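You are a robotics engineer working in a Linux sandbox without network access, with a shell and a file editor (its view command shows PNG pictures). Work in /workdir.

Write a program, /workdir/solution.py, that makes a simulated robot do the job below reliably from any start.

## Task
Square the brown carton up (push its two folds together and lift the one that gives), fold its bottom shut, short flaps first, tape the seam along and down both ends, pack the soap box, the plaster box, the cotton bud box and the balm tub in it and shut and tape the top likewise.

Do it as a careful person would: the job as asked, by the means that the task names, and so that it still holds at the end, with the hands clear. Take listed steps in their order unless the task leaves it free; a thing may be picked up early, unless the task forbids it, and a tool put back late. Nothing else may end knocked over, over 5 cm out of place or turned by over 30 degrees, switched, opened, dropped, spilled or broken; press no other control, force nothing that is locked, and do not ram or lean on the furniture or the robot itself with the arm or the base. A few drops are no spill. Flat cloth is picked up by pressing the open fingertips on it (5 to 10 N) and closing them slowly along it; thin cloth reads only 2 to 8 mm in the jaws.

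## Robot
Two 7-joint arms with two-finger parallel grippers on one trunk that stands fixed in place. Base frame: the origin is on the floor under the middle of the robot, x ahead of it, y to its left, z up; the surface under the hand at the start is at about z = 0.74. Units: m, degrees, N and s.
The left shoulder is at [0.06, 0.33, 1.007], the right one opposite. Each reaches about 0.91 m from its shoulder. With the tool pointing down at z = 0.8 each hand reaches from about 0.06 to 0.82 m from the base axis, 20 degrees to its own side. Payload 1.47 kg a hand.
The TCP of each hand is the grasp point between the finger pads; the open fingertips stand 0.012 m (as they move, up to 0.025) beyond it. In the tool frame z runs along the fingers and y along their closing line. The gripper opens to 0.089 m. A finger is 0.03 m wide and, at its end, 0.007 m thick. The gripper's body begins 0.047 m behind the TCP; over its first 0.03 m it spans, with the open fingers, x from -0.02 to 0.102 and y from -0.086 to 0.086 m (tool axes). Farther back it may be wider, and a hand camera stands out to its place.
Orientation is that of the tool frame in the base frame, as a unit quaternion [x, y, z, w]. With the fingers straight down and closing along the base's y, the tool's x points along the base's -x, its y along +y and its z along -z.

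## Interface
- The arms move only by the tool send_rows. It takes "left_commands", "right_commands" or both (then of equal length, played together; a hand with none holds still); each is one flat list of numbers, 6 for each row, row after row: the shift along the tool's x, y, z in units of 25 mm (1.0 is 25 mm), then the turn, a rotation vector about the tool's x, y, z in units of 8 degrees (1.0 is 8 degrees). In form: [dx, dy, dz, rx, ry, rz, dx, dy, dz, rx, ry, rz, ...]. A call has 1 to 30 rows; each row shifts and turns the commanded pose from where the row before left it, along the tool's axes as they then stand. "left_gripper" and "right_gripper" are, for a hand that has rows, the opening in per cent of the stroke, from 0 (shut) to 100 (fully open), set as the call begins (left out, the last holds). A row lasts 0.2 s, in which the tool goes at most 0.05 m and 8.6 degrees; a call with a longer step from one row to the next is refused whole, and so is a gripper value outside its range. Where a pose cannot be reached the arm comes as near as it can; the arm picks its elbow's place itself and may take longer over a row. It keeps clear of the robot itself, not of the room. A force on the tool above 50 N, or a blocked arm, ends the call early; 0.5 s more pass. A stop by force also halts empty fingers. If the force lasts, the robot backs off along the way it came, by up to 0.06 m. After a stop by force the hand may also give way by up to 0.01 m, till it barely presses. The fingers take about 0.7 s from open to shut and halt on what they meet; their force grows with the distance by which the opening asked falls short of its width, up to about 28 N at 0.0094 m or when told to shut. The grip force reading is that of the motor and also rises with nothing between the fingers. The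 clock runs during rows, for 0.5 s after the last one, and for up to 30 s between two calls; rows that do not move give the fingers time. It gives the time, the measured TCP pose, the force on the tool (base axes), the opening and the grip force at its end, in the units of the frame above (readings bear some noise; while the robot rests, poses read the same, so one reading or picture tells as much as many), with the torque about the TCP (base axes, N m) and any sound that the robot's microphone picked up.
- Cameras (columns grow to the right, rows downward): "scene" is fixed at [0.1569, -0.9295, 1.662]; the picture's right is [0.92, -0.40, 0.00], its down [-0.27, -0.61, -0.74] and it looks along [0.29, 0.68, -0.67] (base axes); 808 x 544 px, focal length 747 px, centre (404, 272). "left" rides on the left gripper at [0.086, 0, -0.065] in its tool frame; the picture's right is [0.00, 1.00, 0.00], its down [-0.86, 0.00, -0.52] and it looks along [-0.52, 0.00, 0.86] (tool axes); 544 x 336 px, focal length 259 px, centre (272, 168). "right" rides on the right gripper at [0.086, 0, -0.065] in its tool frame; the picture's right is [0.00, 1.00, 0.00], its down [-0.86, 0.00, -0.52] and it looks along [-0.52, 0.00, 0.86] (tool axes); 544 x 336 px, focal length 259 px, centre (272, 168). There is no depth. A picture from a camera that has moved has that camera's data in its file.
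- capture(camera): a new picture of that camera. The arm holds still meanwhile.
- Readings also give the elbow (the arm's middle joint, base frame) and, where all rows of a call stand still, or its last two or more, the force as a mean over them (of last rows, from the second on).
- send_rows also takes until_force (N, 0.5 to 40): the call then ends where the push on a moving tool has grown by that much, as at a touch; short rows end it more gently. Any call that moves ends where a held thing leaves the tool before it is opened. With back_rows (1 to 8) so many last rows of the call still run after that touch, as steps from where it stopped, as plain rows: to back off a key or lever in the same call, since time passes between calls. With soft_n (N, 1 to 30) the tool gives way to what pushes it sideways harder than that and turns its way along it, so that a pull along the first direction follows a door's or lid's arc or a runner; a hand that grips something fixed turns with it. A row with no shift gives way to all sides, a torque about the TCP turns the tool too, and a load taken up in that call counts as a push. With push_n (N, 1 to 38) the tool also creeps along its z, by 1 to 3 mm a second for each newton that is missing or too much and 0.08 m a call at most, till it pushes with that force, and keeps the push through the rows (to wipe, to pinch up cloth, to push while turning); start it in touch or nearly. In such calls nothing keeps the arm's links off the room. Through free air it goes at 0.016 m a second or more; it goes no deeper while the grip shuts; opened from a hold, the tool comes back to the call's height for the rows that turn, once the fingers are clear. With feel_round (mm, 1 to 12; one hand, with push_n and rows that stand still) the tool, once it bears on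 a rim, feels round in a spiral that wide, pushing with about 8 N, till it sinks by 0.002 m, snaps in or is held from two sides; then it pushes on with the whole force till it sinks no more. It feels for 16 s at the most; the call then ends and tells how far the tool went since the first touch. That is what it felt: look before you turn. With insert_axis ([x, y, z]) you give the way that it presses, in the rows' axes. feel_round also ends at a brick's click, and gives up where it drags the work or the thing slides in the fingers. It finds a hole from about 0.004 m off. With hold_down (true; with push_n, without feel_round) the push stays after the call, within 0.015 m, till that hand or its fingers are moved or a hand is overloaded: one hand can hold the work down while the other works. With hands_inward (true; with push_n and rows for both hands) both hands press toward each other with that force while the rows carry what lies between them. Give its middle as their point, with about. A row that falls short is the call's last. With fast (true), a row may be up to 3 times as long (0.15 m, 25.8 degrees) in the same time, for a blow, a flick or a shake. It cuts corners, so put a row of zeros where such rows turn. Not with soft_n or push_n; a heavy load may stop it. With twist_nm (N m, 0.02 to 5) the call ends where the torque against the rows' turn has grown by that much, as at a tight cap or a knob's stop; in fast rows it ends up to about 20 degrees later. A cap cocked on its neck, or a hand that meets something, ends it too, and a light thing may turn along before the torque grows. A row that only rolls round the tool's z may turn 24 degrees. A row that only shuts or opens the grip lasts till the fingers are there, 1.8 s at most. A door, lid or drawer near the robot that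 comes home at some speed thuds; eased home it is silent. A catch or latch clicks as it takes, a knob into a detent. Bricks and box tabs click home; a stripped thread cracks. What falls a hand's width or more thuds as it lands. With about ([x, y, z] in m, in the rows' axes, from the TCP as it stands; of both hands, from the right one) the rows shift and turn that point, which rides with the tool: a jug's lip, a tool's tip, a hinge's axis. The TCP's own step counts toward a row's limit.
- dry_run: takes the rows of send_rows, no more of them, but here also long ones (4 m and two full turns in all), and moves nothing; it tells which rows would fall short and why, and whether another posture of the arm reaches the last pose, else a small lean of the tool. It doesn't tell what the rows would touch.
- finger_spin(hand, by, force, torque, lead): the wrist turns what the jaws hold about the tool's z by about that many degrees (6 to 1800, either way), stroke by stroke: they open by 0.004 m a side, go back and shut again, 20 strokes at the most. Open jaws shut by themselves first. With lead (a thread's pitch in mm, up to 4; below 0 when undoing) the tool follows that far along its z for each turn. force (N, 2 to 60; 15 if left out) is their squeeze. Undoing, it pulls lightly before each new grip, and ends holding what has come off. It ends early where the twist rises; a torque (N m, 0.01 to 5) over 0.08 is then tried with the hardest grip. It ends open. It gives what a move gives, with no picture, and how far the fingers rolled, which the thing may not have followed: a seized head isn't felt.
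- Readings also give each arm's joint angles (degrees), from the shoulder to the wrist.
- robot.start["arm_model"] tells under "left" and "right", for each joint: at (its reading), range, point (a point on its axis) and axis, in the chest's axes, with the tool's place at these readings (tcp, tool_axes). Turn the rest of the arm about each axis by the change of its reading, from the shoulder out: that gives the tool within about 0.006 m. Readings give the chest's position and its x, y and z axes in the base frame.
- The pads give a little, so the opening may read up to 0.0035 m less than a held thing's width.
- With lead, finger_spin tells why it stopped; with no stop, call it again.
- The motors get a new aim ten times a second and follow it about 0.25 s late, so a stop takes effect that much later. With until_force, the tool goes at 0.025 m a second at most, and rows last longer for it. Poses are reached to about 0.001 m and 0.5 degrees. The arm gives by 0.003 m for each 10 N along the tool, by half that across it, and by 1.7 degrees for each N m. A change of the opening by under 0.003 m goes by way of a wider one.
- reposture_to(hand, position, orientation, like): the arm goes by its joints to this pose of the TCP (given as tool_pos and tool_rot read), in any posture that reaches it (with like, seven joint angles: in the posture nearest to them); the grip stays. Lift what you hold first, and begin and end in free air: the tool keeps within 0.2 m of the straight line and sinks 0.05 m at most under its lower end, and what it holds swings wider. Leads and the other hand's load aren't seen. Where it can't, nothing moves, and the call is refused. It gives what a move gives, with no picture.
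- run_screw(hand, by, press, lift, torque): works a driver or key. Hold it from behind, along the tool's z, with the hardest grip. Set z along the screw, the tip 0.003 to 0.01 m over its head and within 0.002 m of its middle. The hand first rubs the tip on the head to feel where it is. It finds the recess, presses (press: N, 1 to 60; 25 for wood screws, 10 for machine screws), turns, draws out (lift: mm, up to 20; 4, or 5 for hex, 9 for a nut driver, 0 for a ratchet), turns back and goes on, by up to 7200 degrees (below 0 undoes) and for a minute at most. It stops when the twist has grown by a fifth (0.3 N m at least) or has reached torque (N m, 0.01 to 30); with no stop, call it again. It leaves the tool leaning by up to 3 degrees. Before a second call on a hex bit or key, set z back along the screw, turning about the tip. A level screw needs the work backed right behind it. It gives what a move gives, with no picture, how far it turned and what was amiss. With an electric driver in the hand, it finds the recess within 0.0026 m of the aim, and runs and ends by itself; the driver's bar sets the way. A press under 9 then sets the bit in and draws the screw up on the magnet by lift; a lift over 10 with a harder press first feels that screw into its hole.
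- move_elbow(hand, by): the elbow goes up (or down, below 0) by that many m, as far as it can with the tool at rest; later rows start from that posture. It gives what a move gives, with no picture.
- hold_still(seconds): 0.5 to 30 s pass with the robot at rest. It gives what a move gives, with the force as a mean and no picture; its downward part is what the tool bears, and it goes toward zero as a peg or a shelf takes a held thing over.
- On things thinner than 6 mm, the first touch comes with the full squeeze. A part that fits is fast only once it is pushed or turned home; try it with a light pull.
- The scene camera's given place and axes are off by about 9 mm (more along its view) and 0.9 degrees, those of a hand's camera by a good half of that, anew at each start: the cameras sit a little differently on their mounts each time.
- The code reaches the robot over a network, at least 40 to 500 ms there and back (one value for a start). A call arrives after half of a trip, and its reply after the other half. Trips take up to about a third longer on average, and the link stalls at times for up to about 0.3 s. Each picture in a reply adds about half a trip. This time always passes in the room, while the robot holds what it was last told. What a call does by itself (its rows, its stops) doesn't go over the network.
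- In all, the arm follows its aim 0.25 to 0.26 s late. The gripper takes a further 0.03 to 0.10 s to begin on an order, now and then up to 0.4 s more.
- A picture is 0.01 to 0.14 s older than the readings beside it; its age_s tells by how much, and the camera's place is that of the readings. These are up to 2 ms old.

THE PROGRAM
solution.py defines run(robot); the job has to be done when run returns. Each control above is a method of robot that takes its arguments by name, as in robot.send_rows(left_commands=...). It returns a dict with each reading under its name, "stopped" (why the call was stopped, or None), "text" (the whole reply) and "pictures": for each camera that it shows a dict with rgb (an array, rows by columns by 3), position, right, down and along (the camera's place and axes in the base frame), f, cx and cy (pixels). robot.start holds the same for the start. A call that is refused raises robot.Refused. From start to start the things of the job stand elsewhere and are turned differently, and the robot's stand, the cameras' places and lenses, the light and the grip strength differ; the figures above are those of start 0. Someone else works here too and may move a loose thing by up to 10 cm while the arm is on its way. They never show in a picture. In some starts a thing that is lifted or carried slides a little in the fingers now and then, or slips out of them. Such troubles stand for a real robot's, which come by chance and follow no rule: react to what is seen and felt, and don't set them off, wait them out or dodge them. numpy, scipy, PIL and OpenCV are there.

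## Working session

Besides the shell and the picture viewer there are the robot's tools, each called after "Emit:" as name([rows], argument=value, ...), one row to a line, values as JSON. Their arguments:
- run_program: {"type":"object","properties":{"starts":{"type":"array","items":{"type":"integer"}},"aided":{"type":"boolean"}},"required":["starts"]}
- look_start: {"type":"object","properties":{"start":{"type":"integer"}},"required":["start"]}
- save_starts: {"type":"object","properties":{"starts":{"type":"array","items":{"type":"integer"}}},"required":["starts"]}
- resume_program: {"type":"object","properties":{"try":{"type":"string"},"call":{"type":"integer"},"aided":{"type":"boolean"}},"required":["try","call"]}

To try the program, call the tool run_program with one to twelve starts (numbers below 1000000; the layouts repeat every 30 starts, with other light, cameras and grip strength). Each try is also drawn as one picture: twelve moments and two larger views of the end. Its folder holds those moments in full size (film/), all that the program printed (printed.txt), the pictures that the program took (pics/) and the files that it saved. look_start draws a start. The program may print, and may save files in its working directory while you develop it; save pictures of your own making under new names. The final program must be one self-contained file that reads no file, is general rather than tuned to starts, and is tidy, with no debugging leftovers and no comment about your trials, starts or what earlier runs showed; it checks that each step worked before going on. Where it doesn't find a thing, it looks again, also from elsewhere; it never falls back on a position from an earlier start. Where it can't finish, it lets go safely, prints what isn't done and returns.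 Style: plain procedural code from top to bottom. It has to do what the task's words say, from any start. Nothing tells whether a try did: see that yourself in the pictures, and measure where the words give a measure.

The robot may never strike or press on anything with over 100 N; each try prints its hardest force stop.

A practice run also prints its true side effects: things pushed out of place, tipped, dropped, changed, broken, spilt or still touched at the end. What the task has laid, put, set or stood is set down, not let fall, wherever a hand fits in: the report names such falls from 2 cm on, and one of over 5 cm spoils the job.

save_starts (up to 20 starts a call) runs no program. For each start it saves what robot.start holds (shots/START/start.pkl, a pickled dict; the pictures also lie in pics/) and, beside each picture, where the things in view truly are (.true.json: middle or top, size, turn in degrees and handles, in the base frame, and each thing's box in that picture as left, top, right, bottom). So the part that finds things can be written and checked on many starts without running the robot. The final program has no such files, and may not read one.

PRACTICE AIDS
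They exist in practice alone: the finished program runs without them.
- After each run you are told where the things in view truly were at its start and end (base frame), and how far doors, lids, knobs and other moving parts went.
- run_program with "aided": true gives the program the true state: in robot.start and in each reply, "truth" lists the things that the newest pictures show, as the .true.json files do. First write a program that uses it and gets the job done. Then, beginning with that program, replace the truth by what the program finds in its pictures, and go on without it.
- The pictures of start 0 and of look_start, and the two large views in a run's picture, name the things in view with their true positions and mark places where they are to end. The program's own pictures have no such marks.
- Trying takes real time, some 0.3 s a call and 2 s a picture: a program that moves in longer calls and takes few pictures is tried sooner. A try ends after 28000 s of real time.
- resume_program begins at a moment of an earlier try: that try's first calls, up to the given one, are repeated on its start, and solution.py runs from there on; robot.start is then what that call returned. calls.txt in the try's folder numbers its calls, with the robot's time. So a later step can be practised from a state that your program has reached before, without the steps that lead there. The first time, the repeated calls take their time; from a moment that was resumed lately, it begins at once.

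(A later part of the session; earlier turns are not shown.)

```bash
cd /workdir; sed -n 301,600p src/c_steps.py
```

```text
    go(about_nose(gun, 65, 0.52 * 65, 0.04), step=0.01)
    wait(1.0)
    S["weight"], S["closed"] = reading("right", "contact_force")[2], reading("right", "width")
    if not see_held_gun():
        raise Trouble("the tape gun does not hang in the fingers as it should")


def take_gun():
    for ahead, aside in ((0, 0), (0.08, 0.08), (-0.08, -0.08)):
        view = look_down("right", min(S["home"][0][0] + ahead, 0.7), S["home"][0][1] + aside, 0.42)
        gun = gun_in([view], gun_guesses(view, [np.eye(3)]))
        if gun:
            return lift_gun(level(gun))
    raise Trouble("the tape gun is not to be seen")


def return_gun():
    """Stand the gun on its nose where it lay, and lay it down with a light grip."""
    def laying(angle, lift=0.0):
        origin, axes = S["held"]
        lean = np.degrees(np.arctan2(axes[2, 0], axes[0, 0])) - 60
        # The nose slides ahead by about a centimetre as the gun goes down.
        gun = shifted(S["home"], -0.011 * S["home"][1][:, 0])
        return about_nose(gun, angle, lean * angle / 60, lift, axes.T @ ([0, 0, 0.0245] - origin))

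    go(laying(60, 0.06), step=0.02, spin=5)
    see_held_gun()
    go(laying(60, 0.025), step=0.02, spin=3)
    go(laying(60, -0.006), step=0.005, until_force=3)
    sweep(laying, span(60, 3, 2.5), {"right": 0.0187})
    go(laying(0, -0.004), step=0.003, until_force=4)
    release("right", 0.056)
    shift("right", Z * 0.07, step=0.02)
    gun = gun_in([photo("right")], [S["home"]])
    rise(["right"])
    if gun is None or not at_home(gun):
        raise Trouble("the tape gun is not back in its place")
    S["astray"] = None


def at_home(gun):
    return norm(gun[0] - S["home"][0]) < 0.025 and norm(rotvec(gun[1] @ S["home"][1].T)) < np.radians(12)


def gun_at(box, s, height, lean, aside=0.0):
    """The right hand's pose for the roller's middle at s along the seam and a height over the shut flaps."""
    ahead = -box["u"]
    axes = tool_axes(box["v"], -cos(lean) * ahead - sin(lean) * Z)
    point = box["mid"] + s * ahead + Z * (HALF_H + height) + aside * box["v"]
    return {"right": place(point, axes @ S["held"][1].T, S["held"][0] + S["held"][1] @ ROLLER)}


def roller_state(box, lean):
    """Where the roller is, and the force on it: as a vector, and as an angle from the first wall's normal."""
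    position, axes = measured("right")
    origin, gun = axes @ S["held"][0], axes @ S["held"][1]
    arm, weight = origin + gun @ ROLLER, Z * S["weight"]
    moment = reading("right", "moment") - np.cross(origin + gun @ GUN_MASS_AT, weight)
    force = unit(arm) * ((reading("right", "contact_force") - weight) @ unit(arm)) + np.cross(moment, arm) / (arm @ arm)
    force -= box["v"] * (force @ box["v"])
    if norm(force) > 18:
        raise Trouble("the roller is caught")
    at = position + arm - box["mid"]
    return {"s": -at @ box["u"], "height": at[2] - HALF_H, "aside": at @ box["v"], "force": force, "lean": lean,
            "angle": (np.degrees(np.arctan2(force[2], force @ box["u"])) + 90) % 360 - 90}


def roll(box, state, by, angle, push, lean=None):
    """Move the roller on, pressing it with push on a face whose normal has that angle."""
    lean = state["lean"] if lean is None else lean
    ahead = -box["u"]

    def give(force, lean):
        along = cos(lean) * ahead + sin(lean) * Z
        return 0.0026 * force - 0.0021 * along * (along @ force)

    if reading("right", "width") > S["closed"] + 0.0012:
        # The load pries the fingers open: more of it would only turn the gun in them.
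        push = min(push, max(norm(state["force"]), 4.5))
    roller = S["held"][0] + S["held"][1] @ ROLLER
    point = S["right"][0] + S["right"][1] @ roller + by - 0.5 * state["aside"] * box["v"]
    point += give(state["force"], state["lean"]) - give(push * (sin(angle) * Z - cos(angle) * ahead), lean)
    pose = place(point, turn(np.cross(Z, ahead), state["lean"] - lean) @ S["right"][1], roller)
    rows = int(max(norm(pose[0] - S["right"][0]) / 0.006, abs(lean - state["lean"]) / 2.5)) + 1
    play({"right": between(S["right"], pose, rows) + [pose] * 3})
    return roller_state(box, lean)


def bring_gun(box):
    """Carry the gun to the carton's left end: low and behind the carton, or over it where there is no room."""
    aside, low = min(0.16, S["leaflet"][0] - 0.045 - box["mid"][0]), TABLE + 0.05 - box["mid"][2] - HALF_H
    if aside > 0.135:
        way = [(0.17, low, 50, aside), (-0.10, low, 45, aside), (-0.175, low, 62, aside - 0.02), (-0.175, -0.06, 76, 0.06)]
    else:
        way = [(0.22, 0.03, 45, 0.09), (0.03, 0.03, 42, 0.08), (-0.16, 0.03, 50, 0.08), (-0.16, -0.02, 72, 0.03)]
    for station in way + [(-0.15, -0.06, 86, 0)]:
        advance("right", gun_at(box, *station)["right"], step=0.03, spin=5)
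    if not see_held_gun():
        raise Trouble("the tape gun does not hang in the fingers as it should")
    advance("right", gun_at(box, -0.15, -0.06, 86)["right"], rows=3)


def tape_seam():
    """Roll tape up the left wall, along the seam and down the right wall, and cut it."""
    box, stay = S["box"], np.zeros(3)
    u, v = box["u"], box["v"]
    check_hold()
    state = roll(box, roller_state(box, 86), -u * 0.025, 0, 1)
    for push in (2.5, 3, 3.5, 4, 4.5, 5, 5.5):
        state = roll(box, state, stay, 0, push)
    while state["angle"] < 20 and state["height"] < 0.015:
        if state["height"] < -0.04:
            S["heard"].clear()
        state = roll(box, state, Z * np.clip(-0.004 - state["height"], 0.005, 0.0125), 0, 5.5)
    S["way out"]["right"].append(gun_at(box, -0.145, 0.01, 86)["right"])
    for _ in range(10):
        if state["angle"] < 76:
            a = np.clip(state["angle"], 0, 90)
            b = min(a + 30, 90)
            state = roll(box, state, ROLLER_R * ((cos(b) - cos(a)) * u + (sin(b) - sin(a)) * Z), b, 5.5)
    for _ in range(2):
        state = roll(box, state, -u * 0.012, 90, 7)
    shift("left", Z * 0.03, step=0.004)
    shift("left", -v * 0.12, step=0.02)
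    S["way out"]["left"] = [S["left"]]
    state = roller_state(box, 86)
    while state["s"] < 0.085:
        S["way out"]["right"] = [gun_at(box, 0.20, 0.04, 45)["right"], shifted(S["right"], Z * 0.05)]
        state = roll(box, state, -u * 0.02, 90, 6.5, np.interp(state["s"] + 0.02, [-0.085, 0.085], [86, 25]))
    go({"left": shifted(on_seam(box, 0.06, 0.02), -v * 0.12)}, step=0.02)
    go({"left": on_seam(box, 0.06, 0.02)}, step=0.02)
    go({"left": on_seam(box, 0.06, -0.010)}, step=0.005)
    S["way out"] = {"left": [on_seam(box, 0.06, 0.03)], "right": [gun_at(box, 0.20, 0.0, 45)["right"], gun_at(box, 0.15, 0.03, 25)["right"]]}
    state = roller_state(box, state["lean"])
    while state["force"][2] > 2.5 and state["s"] < 0.14:
        state = roll(box, state, -u * 0.004, 90, 5.5, 25)
    state = roll(box, state, -u * 0.003 - Z * 0.012, 180, 0, 8)
    S["way out"]["right"] = [gun_at(box, 0.20, -0.03, 55)["right"], gun_at(box, 0.16, -0.03, 20)["right"]]
    for _ in range(5):
        if -state["force"] @ u < 4.7:
            state = roll(box, state, stay, 180, 5.5)
    for depth in (0.015, 0.026, 0.037):
        state = roll(box, state, -Z * max(depth + state["height"], 0), 180, 5.5)
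    # A second strip closes any gap in the first, wherever it parts itself.
    S["rolled"] = "snap" not in S["heard"] or upper_end(box) in S["strips"]
    S["strips"].append(upper_end(box))
    state = roll(box, state, -Z * (0.052 + state["height"]), 180, 5.5)
    S["heard"].clear()
    for lean in (25, 40, 45, 50, 55):
        if "snap" not in S["heard"]:
            state = roll(box, state, stay, 180, 4.5, lean)
    roll(box, state, stay, 180, 0)
    shift("right", -u * 0.03, step=0.005)
    go(gun_at(box, 0.20, -0.03, 55), step=0.015, spin=4)
    shift("left", Z * 0.03, step=0.005)
    S["way out"] = {hand: [] for hand in HANDS}
    upright = tool_axes(-Z, S["left"][1][:, 0])
    go({"left": (S["left"][0] + Z * 0.05, upright)}, step=0.02, spin=6)
    go({"left": (box["mid"] * [1, 1, 0] + u * 0.14 + Z * 1.02, upright)}, step=0.03)


def shut_and_tape():
    if not S["rolled"]:
        fold_long_flaps()
        take_gun()
        bring_gun(S["box"])
        tape_seam()
        return_gun()
    box = approach_carton(over_ends, CAMERA_UP)
    rolled, S["rolled"] = S["rolled"], False
    if not rolled or not all(taped(view, box) for view in S["views"]):
        raise Trouble("the tape does not run in one piece from end wall to end wall")


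# ---------------------------------------------------------------- the goods

def find_good(name):
    """Look for one of the goods to the left of the carton, from one place after another."""
    x, y = S["work"][0] + 0.08, S["box"]["mid"][1] + 0.37
    for ahead, aside, lean in ((0, 0, 18), (0.1, 0, 0), (-0.1, 0, 18), (0, -0.15, 10)):
        good = good_in([look_down("left", x + ahead, y + aside, 0.42, lean)], name)
        if good:
            return good
    S["astray"] = name
    raise Trouble("the %s is not to be seen" % name)


def over_good(name, good, lift):
    """The left hand across the width of one of the goods, with the camera on the side away from the arm."""
    along = X if name == "balm tub" else good[1][:, 1]
    along = along * np.sign(along @ (good[0] - shoulder("left")))
    point = np.array([good[0][0], good[0][1], TRAY_TOP + 0.009 + lift])
    return {"left": place(point, tool_axes(-Z, along), [0, 0, tip_length(GOODS[name][0])])}


def handy(name, good):
    """Whether one of the goods lies flat to the left of the carton, with room for the hand."""
    flat = good[1][2, 2] > cos(12) and good[0][2] < TABLE + 0.036
    return flat and good[0][1] > S["box"]["mid"][1] + HALF_L and room(over_good(name, good, 0)["left"], GOODS[name][0] + 0.022) > 0.004


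def in_carton(good):
    at = good[0] - S["box"]["mid"]
    return abs(at @ S["box"]["u"]) < HALF_L and abs(at @ S["box"]["v"]) < HALF_W and at[2] < 0.02


def take_good(name):
    """Grip one of the goods and lift it."""
    width = GOODS[name][0]
    good = find_good(name)
    for _ in range(7):
        if not handy(name, good):
            S["astray"] = name
            raise Trouble("the %s does not lie ready to be gripped" % name)
        go(over_good(name, good, 0.12), widths={"left": width + 0.022})
        go(over_good(name, good, 0.07), step=0.03)
        guess, good = good, good_in([photo("left")], name)
        if good is None or norm((good[0] - guess[0])[:2]) > 0.015:
            good = good or find_good(name)
        elif go(over_good(name, good, 0.04), until_force=6) and go(over_good(name, good, 0), until_force=6):
            break
        else:
            # A finger stands on a neighbour: slide it into the gap, and widen the gap to both sides.
            shift("left", -Z * 0.003, rows=3)
            closing = S["left"][1][:, 1]
            side = closing * np.sign(np.cross(Z, reading("left", "moment")) @ closing)
            shift("left", -0.024 * side, step=0.003)
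            shift("left", 0.024 * side, step=0.003)
            shift("left", Z * 0.03, step=0.01)
    else:
        raise Trouble("the fingers find no room beside the " + name)
    grip("left", width - 0.008)
    if abs(reading("left", "width") - width) > 0.0045:
        grip("left", width + 0.022)
        raise Trouble("the fingers did not get the " + name)
    S["astray"], S["holding"]["left"] = name, (width - 0.006, S["left"])
    go(over_good(name, good, 0.08), step=0.02)


def pack(name, end, side):
    """Set one of the goods into a quarter of the carton. The far ones are then pushed to the wall, to leave room for the fingers."""
    width, _, height = GOODS[name]

    def inside(box, s, aside, lift, lean=0.0):
        u, v = box["u"], box["v"]
        point = box["mid"] + end * s * u + aside * v + Z * (lift + 0.007 - HALF_H)
        return {"left": place(point, tool_axes(sin(lean) * v - cos(lean) * Z, -end * u), [0, 0, tip_length(width)])}

    if name in S["packed"]:
        return
    take_good(name)
    go({"left": (S["left"][0] * [1, 1, 0] + [-0.04, 0, 0.98], S["left"][1])}, step=0.03)
    halfway = turn(Z, (heading(S["left"][1]) - 90 * end) / 2) @ X
    go({"left": (np.array([S["work"][0], S["box"]["mid"][1] + 0.2, 1.0]), tool_axes(-Z, halfway))}, step=0.03, spin=6)
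    box = approach_work(lambda b: {**inside(b, 0.028, 0, 0.215), "right": over_ends(b)["right"]})
    # The hand is nearly as wide as the carton: it leans, so that its knuckles pass the flaps' edges one after the other.
    for aside, lift in ((0.028, 0.19), (0.029, 0.104), (0.016, 0.096), (0.016, 0.06)):
        advance("left", inside(box, 0.028, aside * side, lift, 16 * side)["left"], touch, force=7, spin=3)
    advance("left", inside(box, 0.047, 0.028 * side, 0.055, 16 * side)["left"], step=0.008)
    go(inside(box, 0.047, 0.028 * side, 0.010, 16 * side), step=0.004, until_force=3)
    release("left", width + 0.007)
    S["packed"].add(name)
    go(inside(box, 0.047, 0.028 * side, 0.055, 16 * side), step=0.008)
    go(inside(box, 0.040, -0.012 * (side > 0), 0.060), step=0.008, spin=3, widths={"left": 0})
    S["way out"]["left"] = [inside(box, 0.028, 0, lift)["left"] for lift in (0.215, 0.06)]
    if side > 0:
        go(inside(box, 0.045, -0.014, 0.012), step=0.008, until_force=4)
        go(inside(box, 0.045, 0.075 - width - 0.013, 0.012), step=0.004)
    go(inside(box, 0.030, 0, 0.06), step=0.015)
    go(inside(box, 0.028, 0, 0.215), step=0.025)
    S["way out"]["left"] = []
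    good = good_in([photo("left")], name, TABLE + 0.007)
    if good is None or not in_carton(good):
        raise Trouble("the %s is not seen in the carton" % name)
    S["astray"] = None
```

```bash
cd /workdir; cat src/d_mend.py; cat dev/mk.sh; cat dev/proxy2.py; cat dev/lg.sh
```

```text
# ---------------------------------------------------------------- putting things right

def let_go():
    """Draw the hands back, put down what they hold, and lift them clear."""
    S.update({hand: measured(hand) for hand in HANDS})
    for hand in ("right", "left"):
        if not S["way out"][hand] and S[hand][0][2] < 1.0:
            shift(hand, 0.035 * (Z if hand in S["holding"] else -S[hand][1][:, 2]), step=0.01)
        while S["way out"][hand]:
            go({hand: S["way out"][hand].pop()}, step=0.012, spin=3)
    rise(["left"])
    for hand, (least, taken_at) in list(S["holding"].items()):
        if taken_at:
            go({hand: shifted(taken_at, Z * 0.22)}, step=0.03, spin=6)
            go({hand: shifted(taken_at, Z * 0.08)}, step=0.03)
            go({hand: taken_at}, until_force=4)
            release(hand, least + 0.025)
        else:
            return_gun()
    rise(height=1.06)


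def find_carton():
    """Look for the carton from above, in any stance and with its flaps at any fold that a broken-off step may leave."""
    box = S["box"]
    others = [{"angle": angle} for angle in (2.0, 35.0, 65.0, 90.0) if box["stance"] == "lying"]
    others += [{"stance": stance} for stance in STANCES if box["angle"] > 70]
    others += [folded(box, short, short, long, long) for short, long in ((0, 0), (85, 0), (85, 50), (90, 90))]
    for ahead, reach in ((0, 0.09), (0.1, 0.18), (-0.08, 0.18)):
        views = [look_down(hand, box["mid"][0] + ahead, box["mid"][1] + 0.2 * SIDES[hand]) for hand in HANDS]
        found = carton_in(views, [nudge_box({**box, **other}, np.zeros(8)) for other in [{}] + others], 45, reach)
        if found:
            S["box"] = found
            return
    raise Trouble("the carton is not to be seen")


def find_stray(hand, name, near):
    """Look for a thing that may lie anyhow: from two sides, first where it was lost and then all round the carton."""
    tilts = [turn(Y, pitch) @ turn(X, roll) for pitch, roll in product((0, 25, 50, -20), range(0, 360, 45))]
    (x, y, z), other = S["box"]["mid"], HANDS[hand == "left"]
    swing(other, (np.array([0.35, 0.42 * SIDES[other], 1.06]), tool_axes(-Z, X)), CAMERA_FAR)
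    for spot in (near, (x + 0.1, y + 0.15), (x + 0.1, y - 0.15), (x, y + 0.3 * SIDES[hand]), (x - 0.08, y)):
        views = S["views"] = []
        for aside in (1, -1):
            target = np.array([np.clip(spot[0], 0.35, 0.68), spot[1], TABLE + 0.03])
            out = (target - shoulder(hand)) * [1, 1, 0]
            eye = target - unit(out) * max(0, norm(out) - 0.58) + [0.05 * aside, 0.07 * aside, 0.43]
            swing(hand, camera_pose(target, target - eye, norm(target - eye), -X), CAMERA_FAR)
            views.append(photo(hand))
        if name in GOODS:
            thing = good_in(views, name) or good_in(views[::-1], name)
        else:
            thing = gun_in(views, [guess for view, floor in product(views, (TABLE, z + HALF_H)) for guess in gun_guesses(view, tilts, floor)])
        if thing:
            return thing
    raise Trouble("the %s is not to be seen" % name)


def room(pose, width):
    """How far a hand that is this wide open stays from the table, the leaflet and the carton."""
    half = [(x, width / 2 + 0.003, z, 0.005) for x in (-0.011, 0.011) for z in (0.018, 0.0)]
    half += [(0, width / 2 + 0.015, -0.035, 0.014), (0, 0.04 + 0.38 * width, -0.055, 0.012), (0, 0.028, -0.07, 0.026), (0, 0.022, -0.105, 0.033)]
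    balls = np.vstack([half, np.array(half) * [1, -1, 1, 1], [(0, 0, -0.15, 0.043), (-0.042, 0, -0.106, 0.022), (0.095, 0, -0.086, 0.025)]])
    at = pose[0] + balls[:, :3] @ pose[1].T
    leaflet = at - S["leaflet"]
    gaps = [at[:, 2] - TABLE, np.maximum(leaflet @ [-cos(36), 0, sin(36)], np.abs(leaflet[:, 1]) - 0.27)]
    for part in carton_shape(S["box"]):
        edges = part[[4, 2, 1]] - part[0]
        gaps.append(np.linalg.norm(at - part[0] - np.clip((at - part[0]) @ edges.T / (edges ** 2).sum(1), 0, 1) @ edges, axis=1))
    return (np.min(gaps, 0) - balls[:, 3]).min()


def seize(hand, point, closings, width, depth, leans=lambda z: True):
    """Grip a stray thing along one of the closing lines, with the fingertips a depth past the point and the hand as upright as there is room for."""
    options, opening = [], width + 0.02
    for closing, sign, pitch, roll in product(closings, (1, -1), range(-45, 46, 15), range(-30, 31, 10)):
        axes = closing_along(sign * closing, -Z) @ turn(Y, pitch) @ turn(X, roll)
        pose = place(point, axes, [0, 0, tip_length(width) - depth])
        if axes[0, 0] > -0.1 and axes[2, 2] < -0.6 and leans(axes[:, 2]) and 0.3 < norm(pose[0] - WRIST * axes[:, 2] - shoulder(hand)) < 0.68:
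            spare = min(room(shifted(pose, -back * axes[:, 2]), opening) for back in (0, 0.03, 0.06, 0.1))
            options.append((2 * abs(roll) + abs(pitch) + 50 * axes[2, 2] - 8000 * min(spare, 0.008), spare, pose))
    _, spare, pose = min(options, key=lambda option: option[0], default=(0, -1, None))
    if spare < -0.003:
        return False
    ready = shifted(pose, -0.1 * pose[1][:, 2])
    swing(hand, shifted(ready, Z * max(0, 1.04 - ready[0][2])), CAMERA_FAR)
    grip(hand, opening)
    advance(hand, ready, touch)
    advance(hand, pose, touch, force=6)
    grip(hand, 0)
    if abs(reading(hand, "width") - width) > 0.012:
        grip(hand, opening)
        raise Trouble("the fingers did not get the stray thing")
    S["holding"][hand], S["way out"][hand] = (width - 0.012, pose), []
    go({hand: ready}, step=0.008)
    return True


def set_down(hand, spot, end_heading, height):
    """Carry what the hand has seized to a spot, over the carton if need be, and lower it till the fingertips are at about the height."""
    (start, axes), width, mid = S[hand], reading(hand, "width"), S["box"]["mid"]
    crossing = (start - mid)[1] * np.sign((spot - mid)[1]) < HALF_L + 0.08
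    high = np.vstack(carton_shape(S["box"]))[:, 2].max() + 0.17 if crossing else 0.96
    axes = closing_along(axes[:, 1] * [1, 1, 0], axes[:, 2])
    yaw = np.clip(end_heading, -110, 110) - heading(axes)
    end = place(np.array([spot[0], spot[1], TABLE + height]), turn(Z, yaw) @ axes, [0, 0, TIP])
    for k in (0, 0.5, 1):
        point = (start + (end[0] - start) * k) * [1, 1, 0] + Z * high
        outward = tool_axes(cos(22) * -Z + sin(22) * unit((point - shoulder(hand)) * [1, 1, 0]), turn(Z, yaw * k) @ axes[:, 0])
        go({hand: (point, outward)}, step=0.02, spin=5)
    go({hand: shifted(end, Z * 0.13)}, step=0.02, spin=5)
    go({hand: end}, until_force=3)
    go({hand: end}, until_force=5, widths={hand: width - 0.003})
    release(hand, width + 0.025)


def topple(hand, toward, height):
    """With the fingers open over a thing that stands on edge, push its top over."""
    grip(hand, STROKE)
    shift(hand, Z * (TABLE + 0.88 * height + 0.012 - S[hand][0][2]), step=0.008)
    shift(hand, toward * (0.04 + 0.5 * height), step=0.004)


def fetch_gun(near):
    """Bring a tape gun that fell back to its place, the right way up. It is turned over at a free spot beside that place."""
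    home, neck = S["home"], np.array([-0.05, GUN_GRIP[1], 0])
    free = np.array([S["leaflet"][0] - 0.155, home[0][1] - 0.03, TABLE + GUN_HALF])
    for _ in range(6):
        gun = find_stray("right", "tape gun", near)
        if at_home(gun):
            return
        (nose, across, face), near = gun[1].T, free
        if face[2] < -0.97 and norm(gun[0] - free) < 0.05 and nose[0] < -cos(30):
            lift_gun(level(gun))
            return_gun()
            continue
        if abs(face[2]) > 0.75:
            if not seize("right", gun[0] + gun[1] @ neck, [across], 0.021, 0.01, lambda fingers: fingers @ nose > -0.2):
                break
            goal = home if face[2] > 0 else (free, turn(Y, 180))
            yaw = (heading(goal[1]) - heading(gun[1]) + 180) % 360 - 180
            set_down("right", goal[0] + goal[1] @ neck, heading(S["right"][1]) + yaw, 0.018)
        else:
            if not seize("right", gun[0] + gun[1] @ GUN_HUB, [face], 2 * GUN_HALF, -0.02, lambda fingers: fingers @ nose < 0.5):
                break
            toward = Y * np.sign(face @ S["right"][1][:, 1])
            set_down("right", free - 0.04 * toward, 0, 0.07)
            topple("right", toward, 0.109)
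        shift("right", Z * 0.08, step=0.02)
        rise(height=1.06)
    raise Trouble("the tape gun cannot be brought back")


def fetch_good(name, near):
    """Lay one of the goods that fell flat on a free spot. One that fell into the carton and cannot be gripped there stays in it."""
    width, _, height = GOODS[name]
    for _ in range(5):
        good = find_stray("left", name, near)
        if name in S["packed"] and in_carton(good):
            return
        S["packed"].discard(name)
        if handy(name, good):
            return
        flat, tall = abs(good[1][2, 2]) > cos(45), np.abs(good[1][2]) @ GOODS[name]
        if name == "balm tub" and flat:
            closings = [good[1] @ turn(Z, yaw) @ X for yaw in range(0, 180, 30)]
        else:
            closings = [good[1][:, 0 if flat else 2]]
        others = [other[0] for other in (good_in(S["views"][:1], other) for other in GOODS if other != name) if other]
        spots = [S["box"]["mid"] + [x, y, 0] for x, y in product((0, 0.06, 0.12, 0.18), (0.25, 0.31, 0.37, 0.43, 0.49))]
        near = max(spots, key=lambda spot: min([0.14] + [norm((other - spot)[:2]) for other in others]))
        if not seize("left", good[0], closings, width if flat else height, 0.02 - tall / 2):
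            if not in_carton(good):
                break
            S["packed"].add(name)
            return
        set_down("left", near, 0, 0.005)
        if not flat:
            topple("left", Y, tall)
        shift("left", Z * 0.08, step=0.02)
        rise(height=1.06)
    raise Trouble("the %s cannot be brought back" % name)


# ---------------------------------------------------------------- the job

def attempt(step, *arguments):
    """Do a step. Where it goes wrong, put things in order and do it again. Returns whether it was done."""
    for tries in range(7):
        try:
            if tries:
                let_go()
            if tries and "box" in S:
                find_carton()
                if S["astray"] == "tape gun":
                    fetch_gun(S["lost at"])
                elif S["astray"]:
                    fetch_good(S["astray"], S["lost at"])
                S["astray"] = None
                if step is not carry_carton and S["stance"] != "lying" and not in_place(S["box"]):
                    if S["box"]["stance"] != S["stance"]:
                        raise Trouble("the carton has fallen over")
                    carry_carton(0, 0, S["stance"])
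            step(*arguments)
            return True
        except (Trouble, S["robot"].Refused) as trouble:
            print("Trouble:", trouble)
            S["lost at"] = S["right" if S["astray"] == "tape gun" else "left"][0]
    return False


def run(robot):
    S.clear()
    S.update({"robot": robot, "now": robot.start, "heard": [], "white": {}, "holding": {}, "way out": {hand: [] for hand in HANDS},
              "astray": None, "stance": "lying", "rolled": False, "strips": [], "packed": set()})
    S.update({hand: measured(hand) for hand in HANDS})
    steps = [("find the carton", survey), ("square the carton", square_up),
             ("stand it bottom up", carry_carton, -10, 80, "bottom up"),
             ("fold the bottom's short flaps", fold_short_flaps), ("shut and tape the bottom", shut_and_tape),
             ("lay it on its side", carry_carton, 80, -10, "lying"), ("stand it upright", carry_carton, 80, -10, "upright"),
             *[("pack the " + name, pack, name, end, side) for name, end, side in zip(GOODS, (-1, -1, 1, 1), (1, -1, 1, -1))],
             ("fold the top's short flaps", fold_short_flaps), ("shut and tape the top", shut_and_tape)]
    while steps and attempt(*steps[0][1:]):
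        steps.pop(0)
    if steps:
        print("Not done:", ", ".join(step[0] for step in steps))
        with suppress(Trouble, robot.Refused):
            let_go()
#!/bin/bash
# mk.sh truth|see [try N]
cd /workdir
{ cat src/a_base.py; [ $1 = truth ] && cat src/b_truth.py || cat src/b_see.py; cat src/c_steps.py src/d_mend.py; [ $1 = see ] && sed -n '/^def true_box/,/^def see_carton/p' src/b_truth.py | head -n -1
if [ -n "$2" ]; then echo "_SRC='$(ls -d /workdir/runs/$2*)/rec.pkl'; _N=$3"; else echo "_SRC=None; _N=0"; fi; echo "_DROP=${DROP:-None}"; cat dev/proxy2.py; } > solution.py; python -m py_compile solution.py


# ---- practice-only wrapper: records and logs replies, replays them when resuming ----
import pickle as _pk, builtins as _bi, traceback as _tb, sys as _sys
_LOG=open('log.txt','w'); _TR={}
def dbg(*a): _bi.print(*a,file=_LOG); _LOG.flush()
def _f(p,k=1): return ','.join('%.0f'%(x*k) for x in p)
_NAMES=['%s wall'%n for n in ('left','right','front','back')]+['%s %s flap'%(n,e) for e in ('bottom','top') for n in ('left','right','front','back')]
def _better(b,T):
    if not b: return b
    for e in ('bottom','top'): b[e]=[T.get('brown carton %s %s flap'%(n,e),{}).get('now',0) for n in ('left','right','front','back')]
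    idx=[];P=[]
    for k,n in enumerate(_NAMES):
        t=T.get('brown carton'+('' if n=='front wall' else ' '+n))
        if t: idx.append(k); P.append(t['centre'])
    if len(idx)<3: return b
    def mk(p): u=turn(Z,p[3])@Y; return dict(b,mid=p[:3],u=u,v=np.cross(u,Z))
    p=np.array([*b['mid'],-np.degrees(np.arctan2(b['u'][0],b['u'][1]))]); f=lambda p:(np.array([x.mean(0) for x in carton_shape(mk(p))])[idx]-P).ravel()
    r=f(p); J=np.column_stack([f(p+d)-r for d in np.eye(4)*1e-3])*1e3
    return mk(p-np.linalg.lstsq(J,r,rcond=None)[0])
def _truth(T):
    o=[]; D={t['name']:t for t in T}
    try:
        b=_better(true_box(D),D)
        if b: o.append('B[%s] y%.0f W%.0f %s s%s l%s'%(_f(b['mid'],1000),np.degrees(np.arctan2(b['v'][1],b['v'][0])),b['angle'],b['stance'][:2],_f(b['short']),_f(b['long'])))
    except NameError: pass
    return ' '.join(o),D
class _Proxy:
    def __init__(s,robot,src,n):
        s.r=robot; s.Refused=robot.Refused; s.n=n; s.i=0; s.f=open('rec.pkl','wb'); s.old=[]
        if src:
            with open(src,'rb') as f:
                try:
                    while True: s.old.append(_pk.load(f))
                except EOFError: pass
            s.start=s.old.pop(0)
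        else: s.start=robot.start
        _pk.dump(s.start,s.f); s.warned=0; s.last={}
    def __getattr__(s,name):
        def call(**kw):
            s.i+=1; globals()['CALL']=s.i; name_=name
            fr=[(f.name,f.lineno) for f in _tb.extract_stack()[:-1] if 'solution' in f.filename]
            fr=[f for f in fr if f[0] not in ('run','go','play','sweep','shift','photo','g','<listcomp>','<lambda>','attempt')]
            if s.i<=s.n:
                nm,k,rep=s.old[s.i-1][:3]
                same=nm==name and k.keys()==kw.keys() and all((np.shape(k[a])==np.shape(kw[a]) and np.allclose(k[a],kw[a],atol=0.06 if a!='like' else 3)) if not isinstance(k[a],str) else k[a]==kw[a] for a in k)
                if not same and s.warned<3: s.warned+=1; _bi.print('REPLAY MISMATCH at call',s.i,nm,name)
                kw=k; name_=nm
            else:
                try: rep=getattr(s.r,name)(**kw)
                except s.Refused as e: rep=('refused',str(e))
            keep={k:S[k] for k in ('box','held','work','mount','home') if k in S}
            _pk.dump((name_,kw,rep,fr,keep),s.f); s.f.flush()
            where='>'.join(f[0] for f in fr[-2:])+':%d'%(fr[-1][1] if fr else 0)
            if isinstance(rep,tuple): dbg('#%d'%s.i,where,'REFUSED',rep[1]); raise s.Refused(rep[1])
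            tr,D=_truth(rep.get('truth',[])); _TR.update(D); line='#%d %s'%(s.i,where)
            if name_=='capture': line+=' PIC '+kw['camera']
            else:
                line+=' t%.0f'%rep['time_s']
                for h in HANDS:
                    F=rep[h+'_contact_force']
                    if h+'_commands' in kw or kw.get('hand')==h or norm(F)>2.5: line+=' %s[%s] F[%s] w%.0f'%(h[0].upper(),_f(rep[h+'_tool_pos'],1000),_f(F),1000*rep[h+'_width'])
                if name_=='reposture_to': line+=' q'+_f(rep[kw['hand']+'_joint angles'])
            if tr!=s.last.get('B'): line+=' '+tr; s.last['B']=tr
            for n,t in D.items():
                if n in GOODS or n=='red tape gun':
                    x='%s[%s] y%.0f t%.0f'%(n.split()[-2][:3],_f(t['centre'],1000),t['yaw'],t['tilt']); o=s.last.get(n)
                    if o is None or (norm(np.array(t['centre'])-o)>.0025 and (name_=='capture' or n in GOODS or 'roll' not in where)): line+=' '+x; s.last[n]=np.array(t['centre'])
            if 'heard' in rep['text']: line+=' <%s>'%rep['text'].split('heard:')[-1].split('\n')[0].strip()
            if rep['stopped']: line+=' STOP '+rep['stopped'][11:70]
            if 'out of reach' in rep['text']: line+=' SHORT '+[l for l in rep['text'].split('\n') if 'out of reach' in l][0][:200]
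            dbg(line)
            return rep
        return call
_rs=roller_state
def roller_state(box,lean):
    st=_rs(box,lean); dbg('      b%.0f s%.0f h%.0f v%.0f f%.1f a%.0f'%(lean,st['s']*1e3,st['height']*1e3,st['aside']*1e3,norm(st['force']),st['angle'])); return st
def _box(b): return 'B[%s] y%.0f W%.0f %s f%s'%(_f(b['mid'],1000),np.degrees(np.arctan2(b['v'][1],b['v'][0])),b['angle'],b['stance'][:2],_f(b[upper_end(b)]))
def _pose(g): return '[%s] y%.0f up%s'%(_f(g[0],1000),np.degrees(np.arctan2(g[1][1,0],g[1][0,0])),_f(g[1][2],10))
def _wrap(name,show):
    f=globals()[name]
    def g(*a,**k):
        r=f(*a,**k); dbg('   =%s'%name[:6],show(r,*a) if r is not None or name=='see_held_gun' else None,'q%s'%S.get('q')); return r
    globals()[name]=g
_wrap('carton_in',lambda r,*a:_box(r)); _wrap('gun_in',lambda r,*a:_pose(r)); _wrap('good_in',lambda r,*a:_pose(r))
_wrap('calibrate',lambda r,*a:_box(r)+' '+' '.join(_f(m[:3],1000)+'/'+_f(m[3:],10) for m in S['mount'].values()))
_wrap('see_held_gun',lambda r:str(r)+' roller %s tau %.0f grip %s'%(_f(S['held'][0]+S['held'][1]@ROLLER,1000),np.degrees(np.arctan2(S['held'][1][2,0],S['held'][1][0,0])),_f(S['held'][1].T@([0,0,.0245]-S['held'][0]),1000)))
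_wrap('taped',lambda r,*a:r)
_play=play
def play(paths,widths=None,**o):
    if _DROP and globals().get('CALL',0)+1==_DROP[0]:
        h=_DROP[2] if len(_DROP)>2 else list(S['holding'])[0]; k=_DROP[1]; w=reading(h,'width')
        _play({a:p[:k] for a,p in paths.items()})
        _play({a:(p[k:]+p[-1:]*3)[:3] for a,p in paths.items()},{h:w+.005}) if 0 else None
        try: note(S['robot'].send_rows(**{h+'_commands':commands(S[h],(paths[h][k:]+paths[h][-1:]*3)[:3]),h+'_gripper':float((w+.006)/.00089)}))
        finally: S[h]=measured(h)
        return _play({h:[S[h]]*5},{h:0})
    return _play(paths,widths,**o)
def print(*a): _bi.print('#%s'%globals().get('CALL'),*a); dbg('   !!',*a)
_run=run
def run(robot):
    try: _run(_Proxy(robot,_SRC,_N))
    except Exception: _bi.print(_tb.format_exc()[-700:]); dbg(_tb.format_exc()[-300:])
    _bi.print('calls',globals().get('CALL'))
#!/bin/bash
# lg.sh try from to [width] [grep]: compact log
awk -v a=$2 -v b=$3 '/^#/{n=substr($1,2)+0} n>=a&&n<=b' /workdir/runs/$1/log.txt | sed -e 's/tape_seam>roll:[0-9]* //; s/shut_and_tape>//; s/approach_carton>see_carton:[0-9]* //; s/ s90,90 l90,90//; s/ snan,nan lnan,nan//; s/-0,/0,/g; s/,-0\]/,0]/g' | awk '/^#/{printf "\n%s",$0;next}{gsub(/^ +/," ");printf "%s",$0}' | grep -E "${5:-.}" | cut -c1-${4:-200}; echo
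```

```bash
cd /workdir; bash dev/mk.sh see; ls runs | tail -12
```

```text
051_start61
051_start82
052_start82
053_start82
054_start27
054_start34
054_start53
054_start66
054_start68
054_start77
054_start84
054_start85
```

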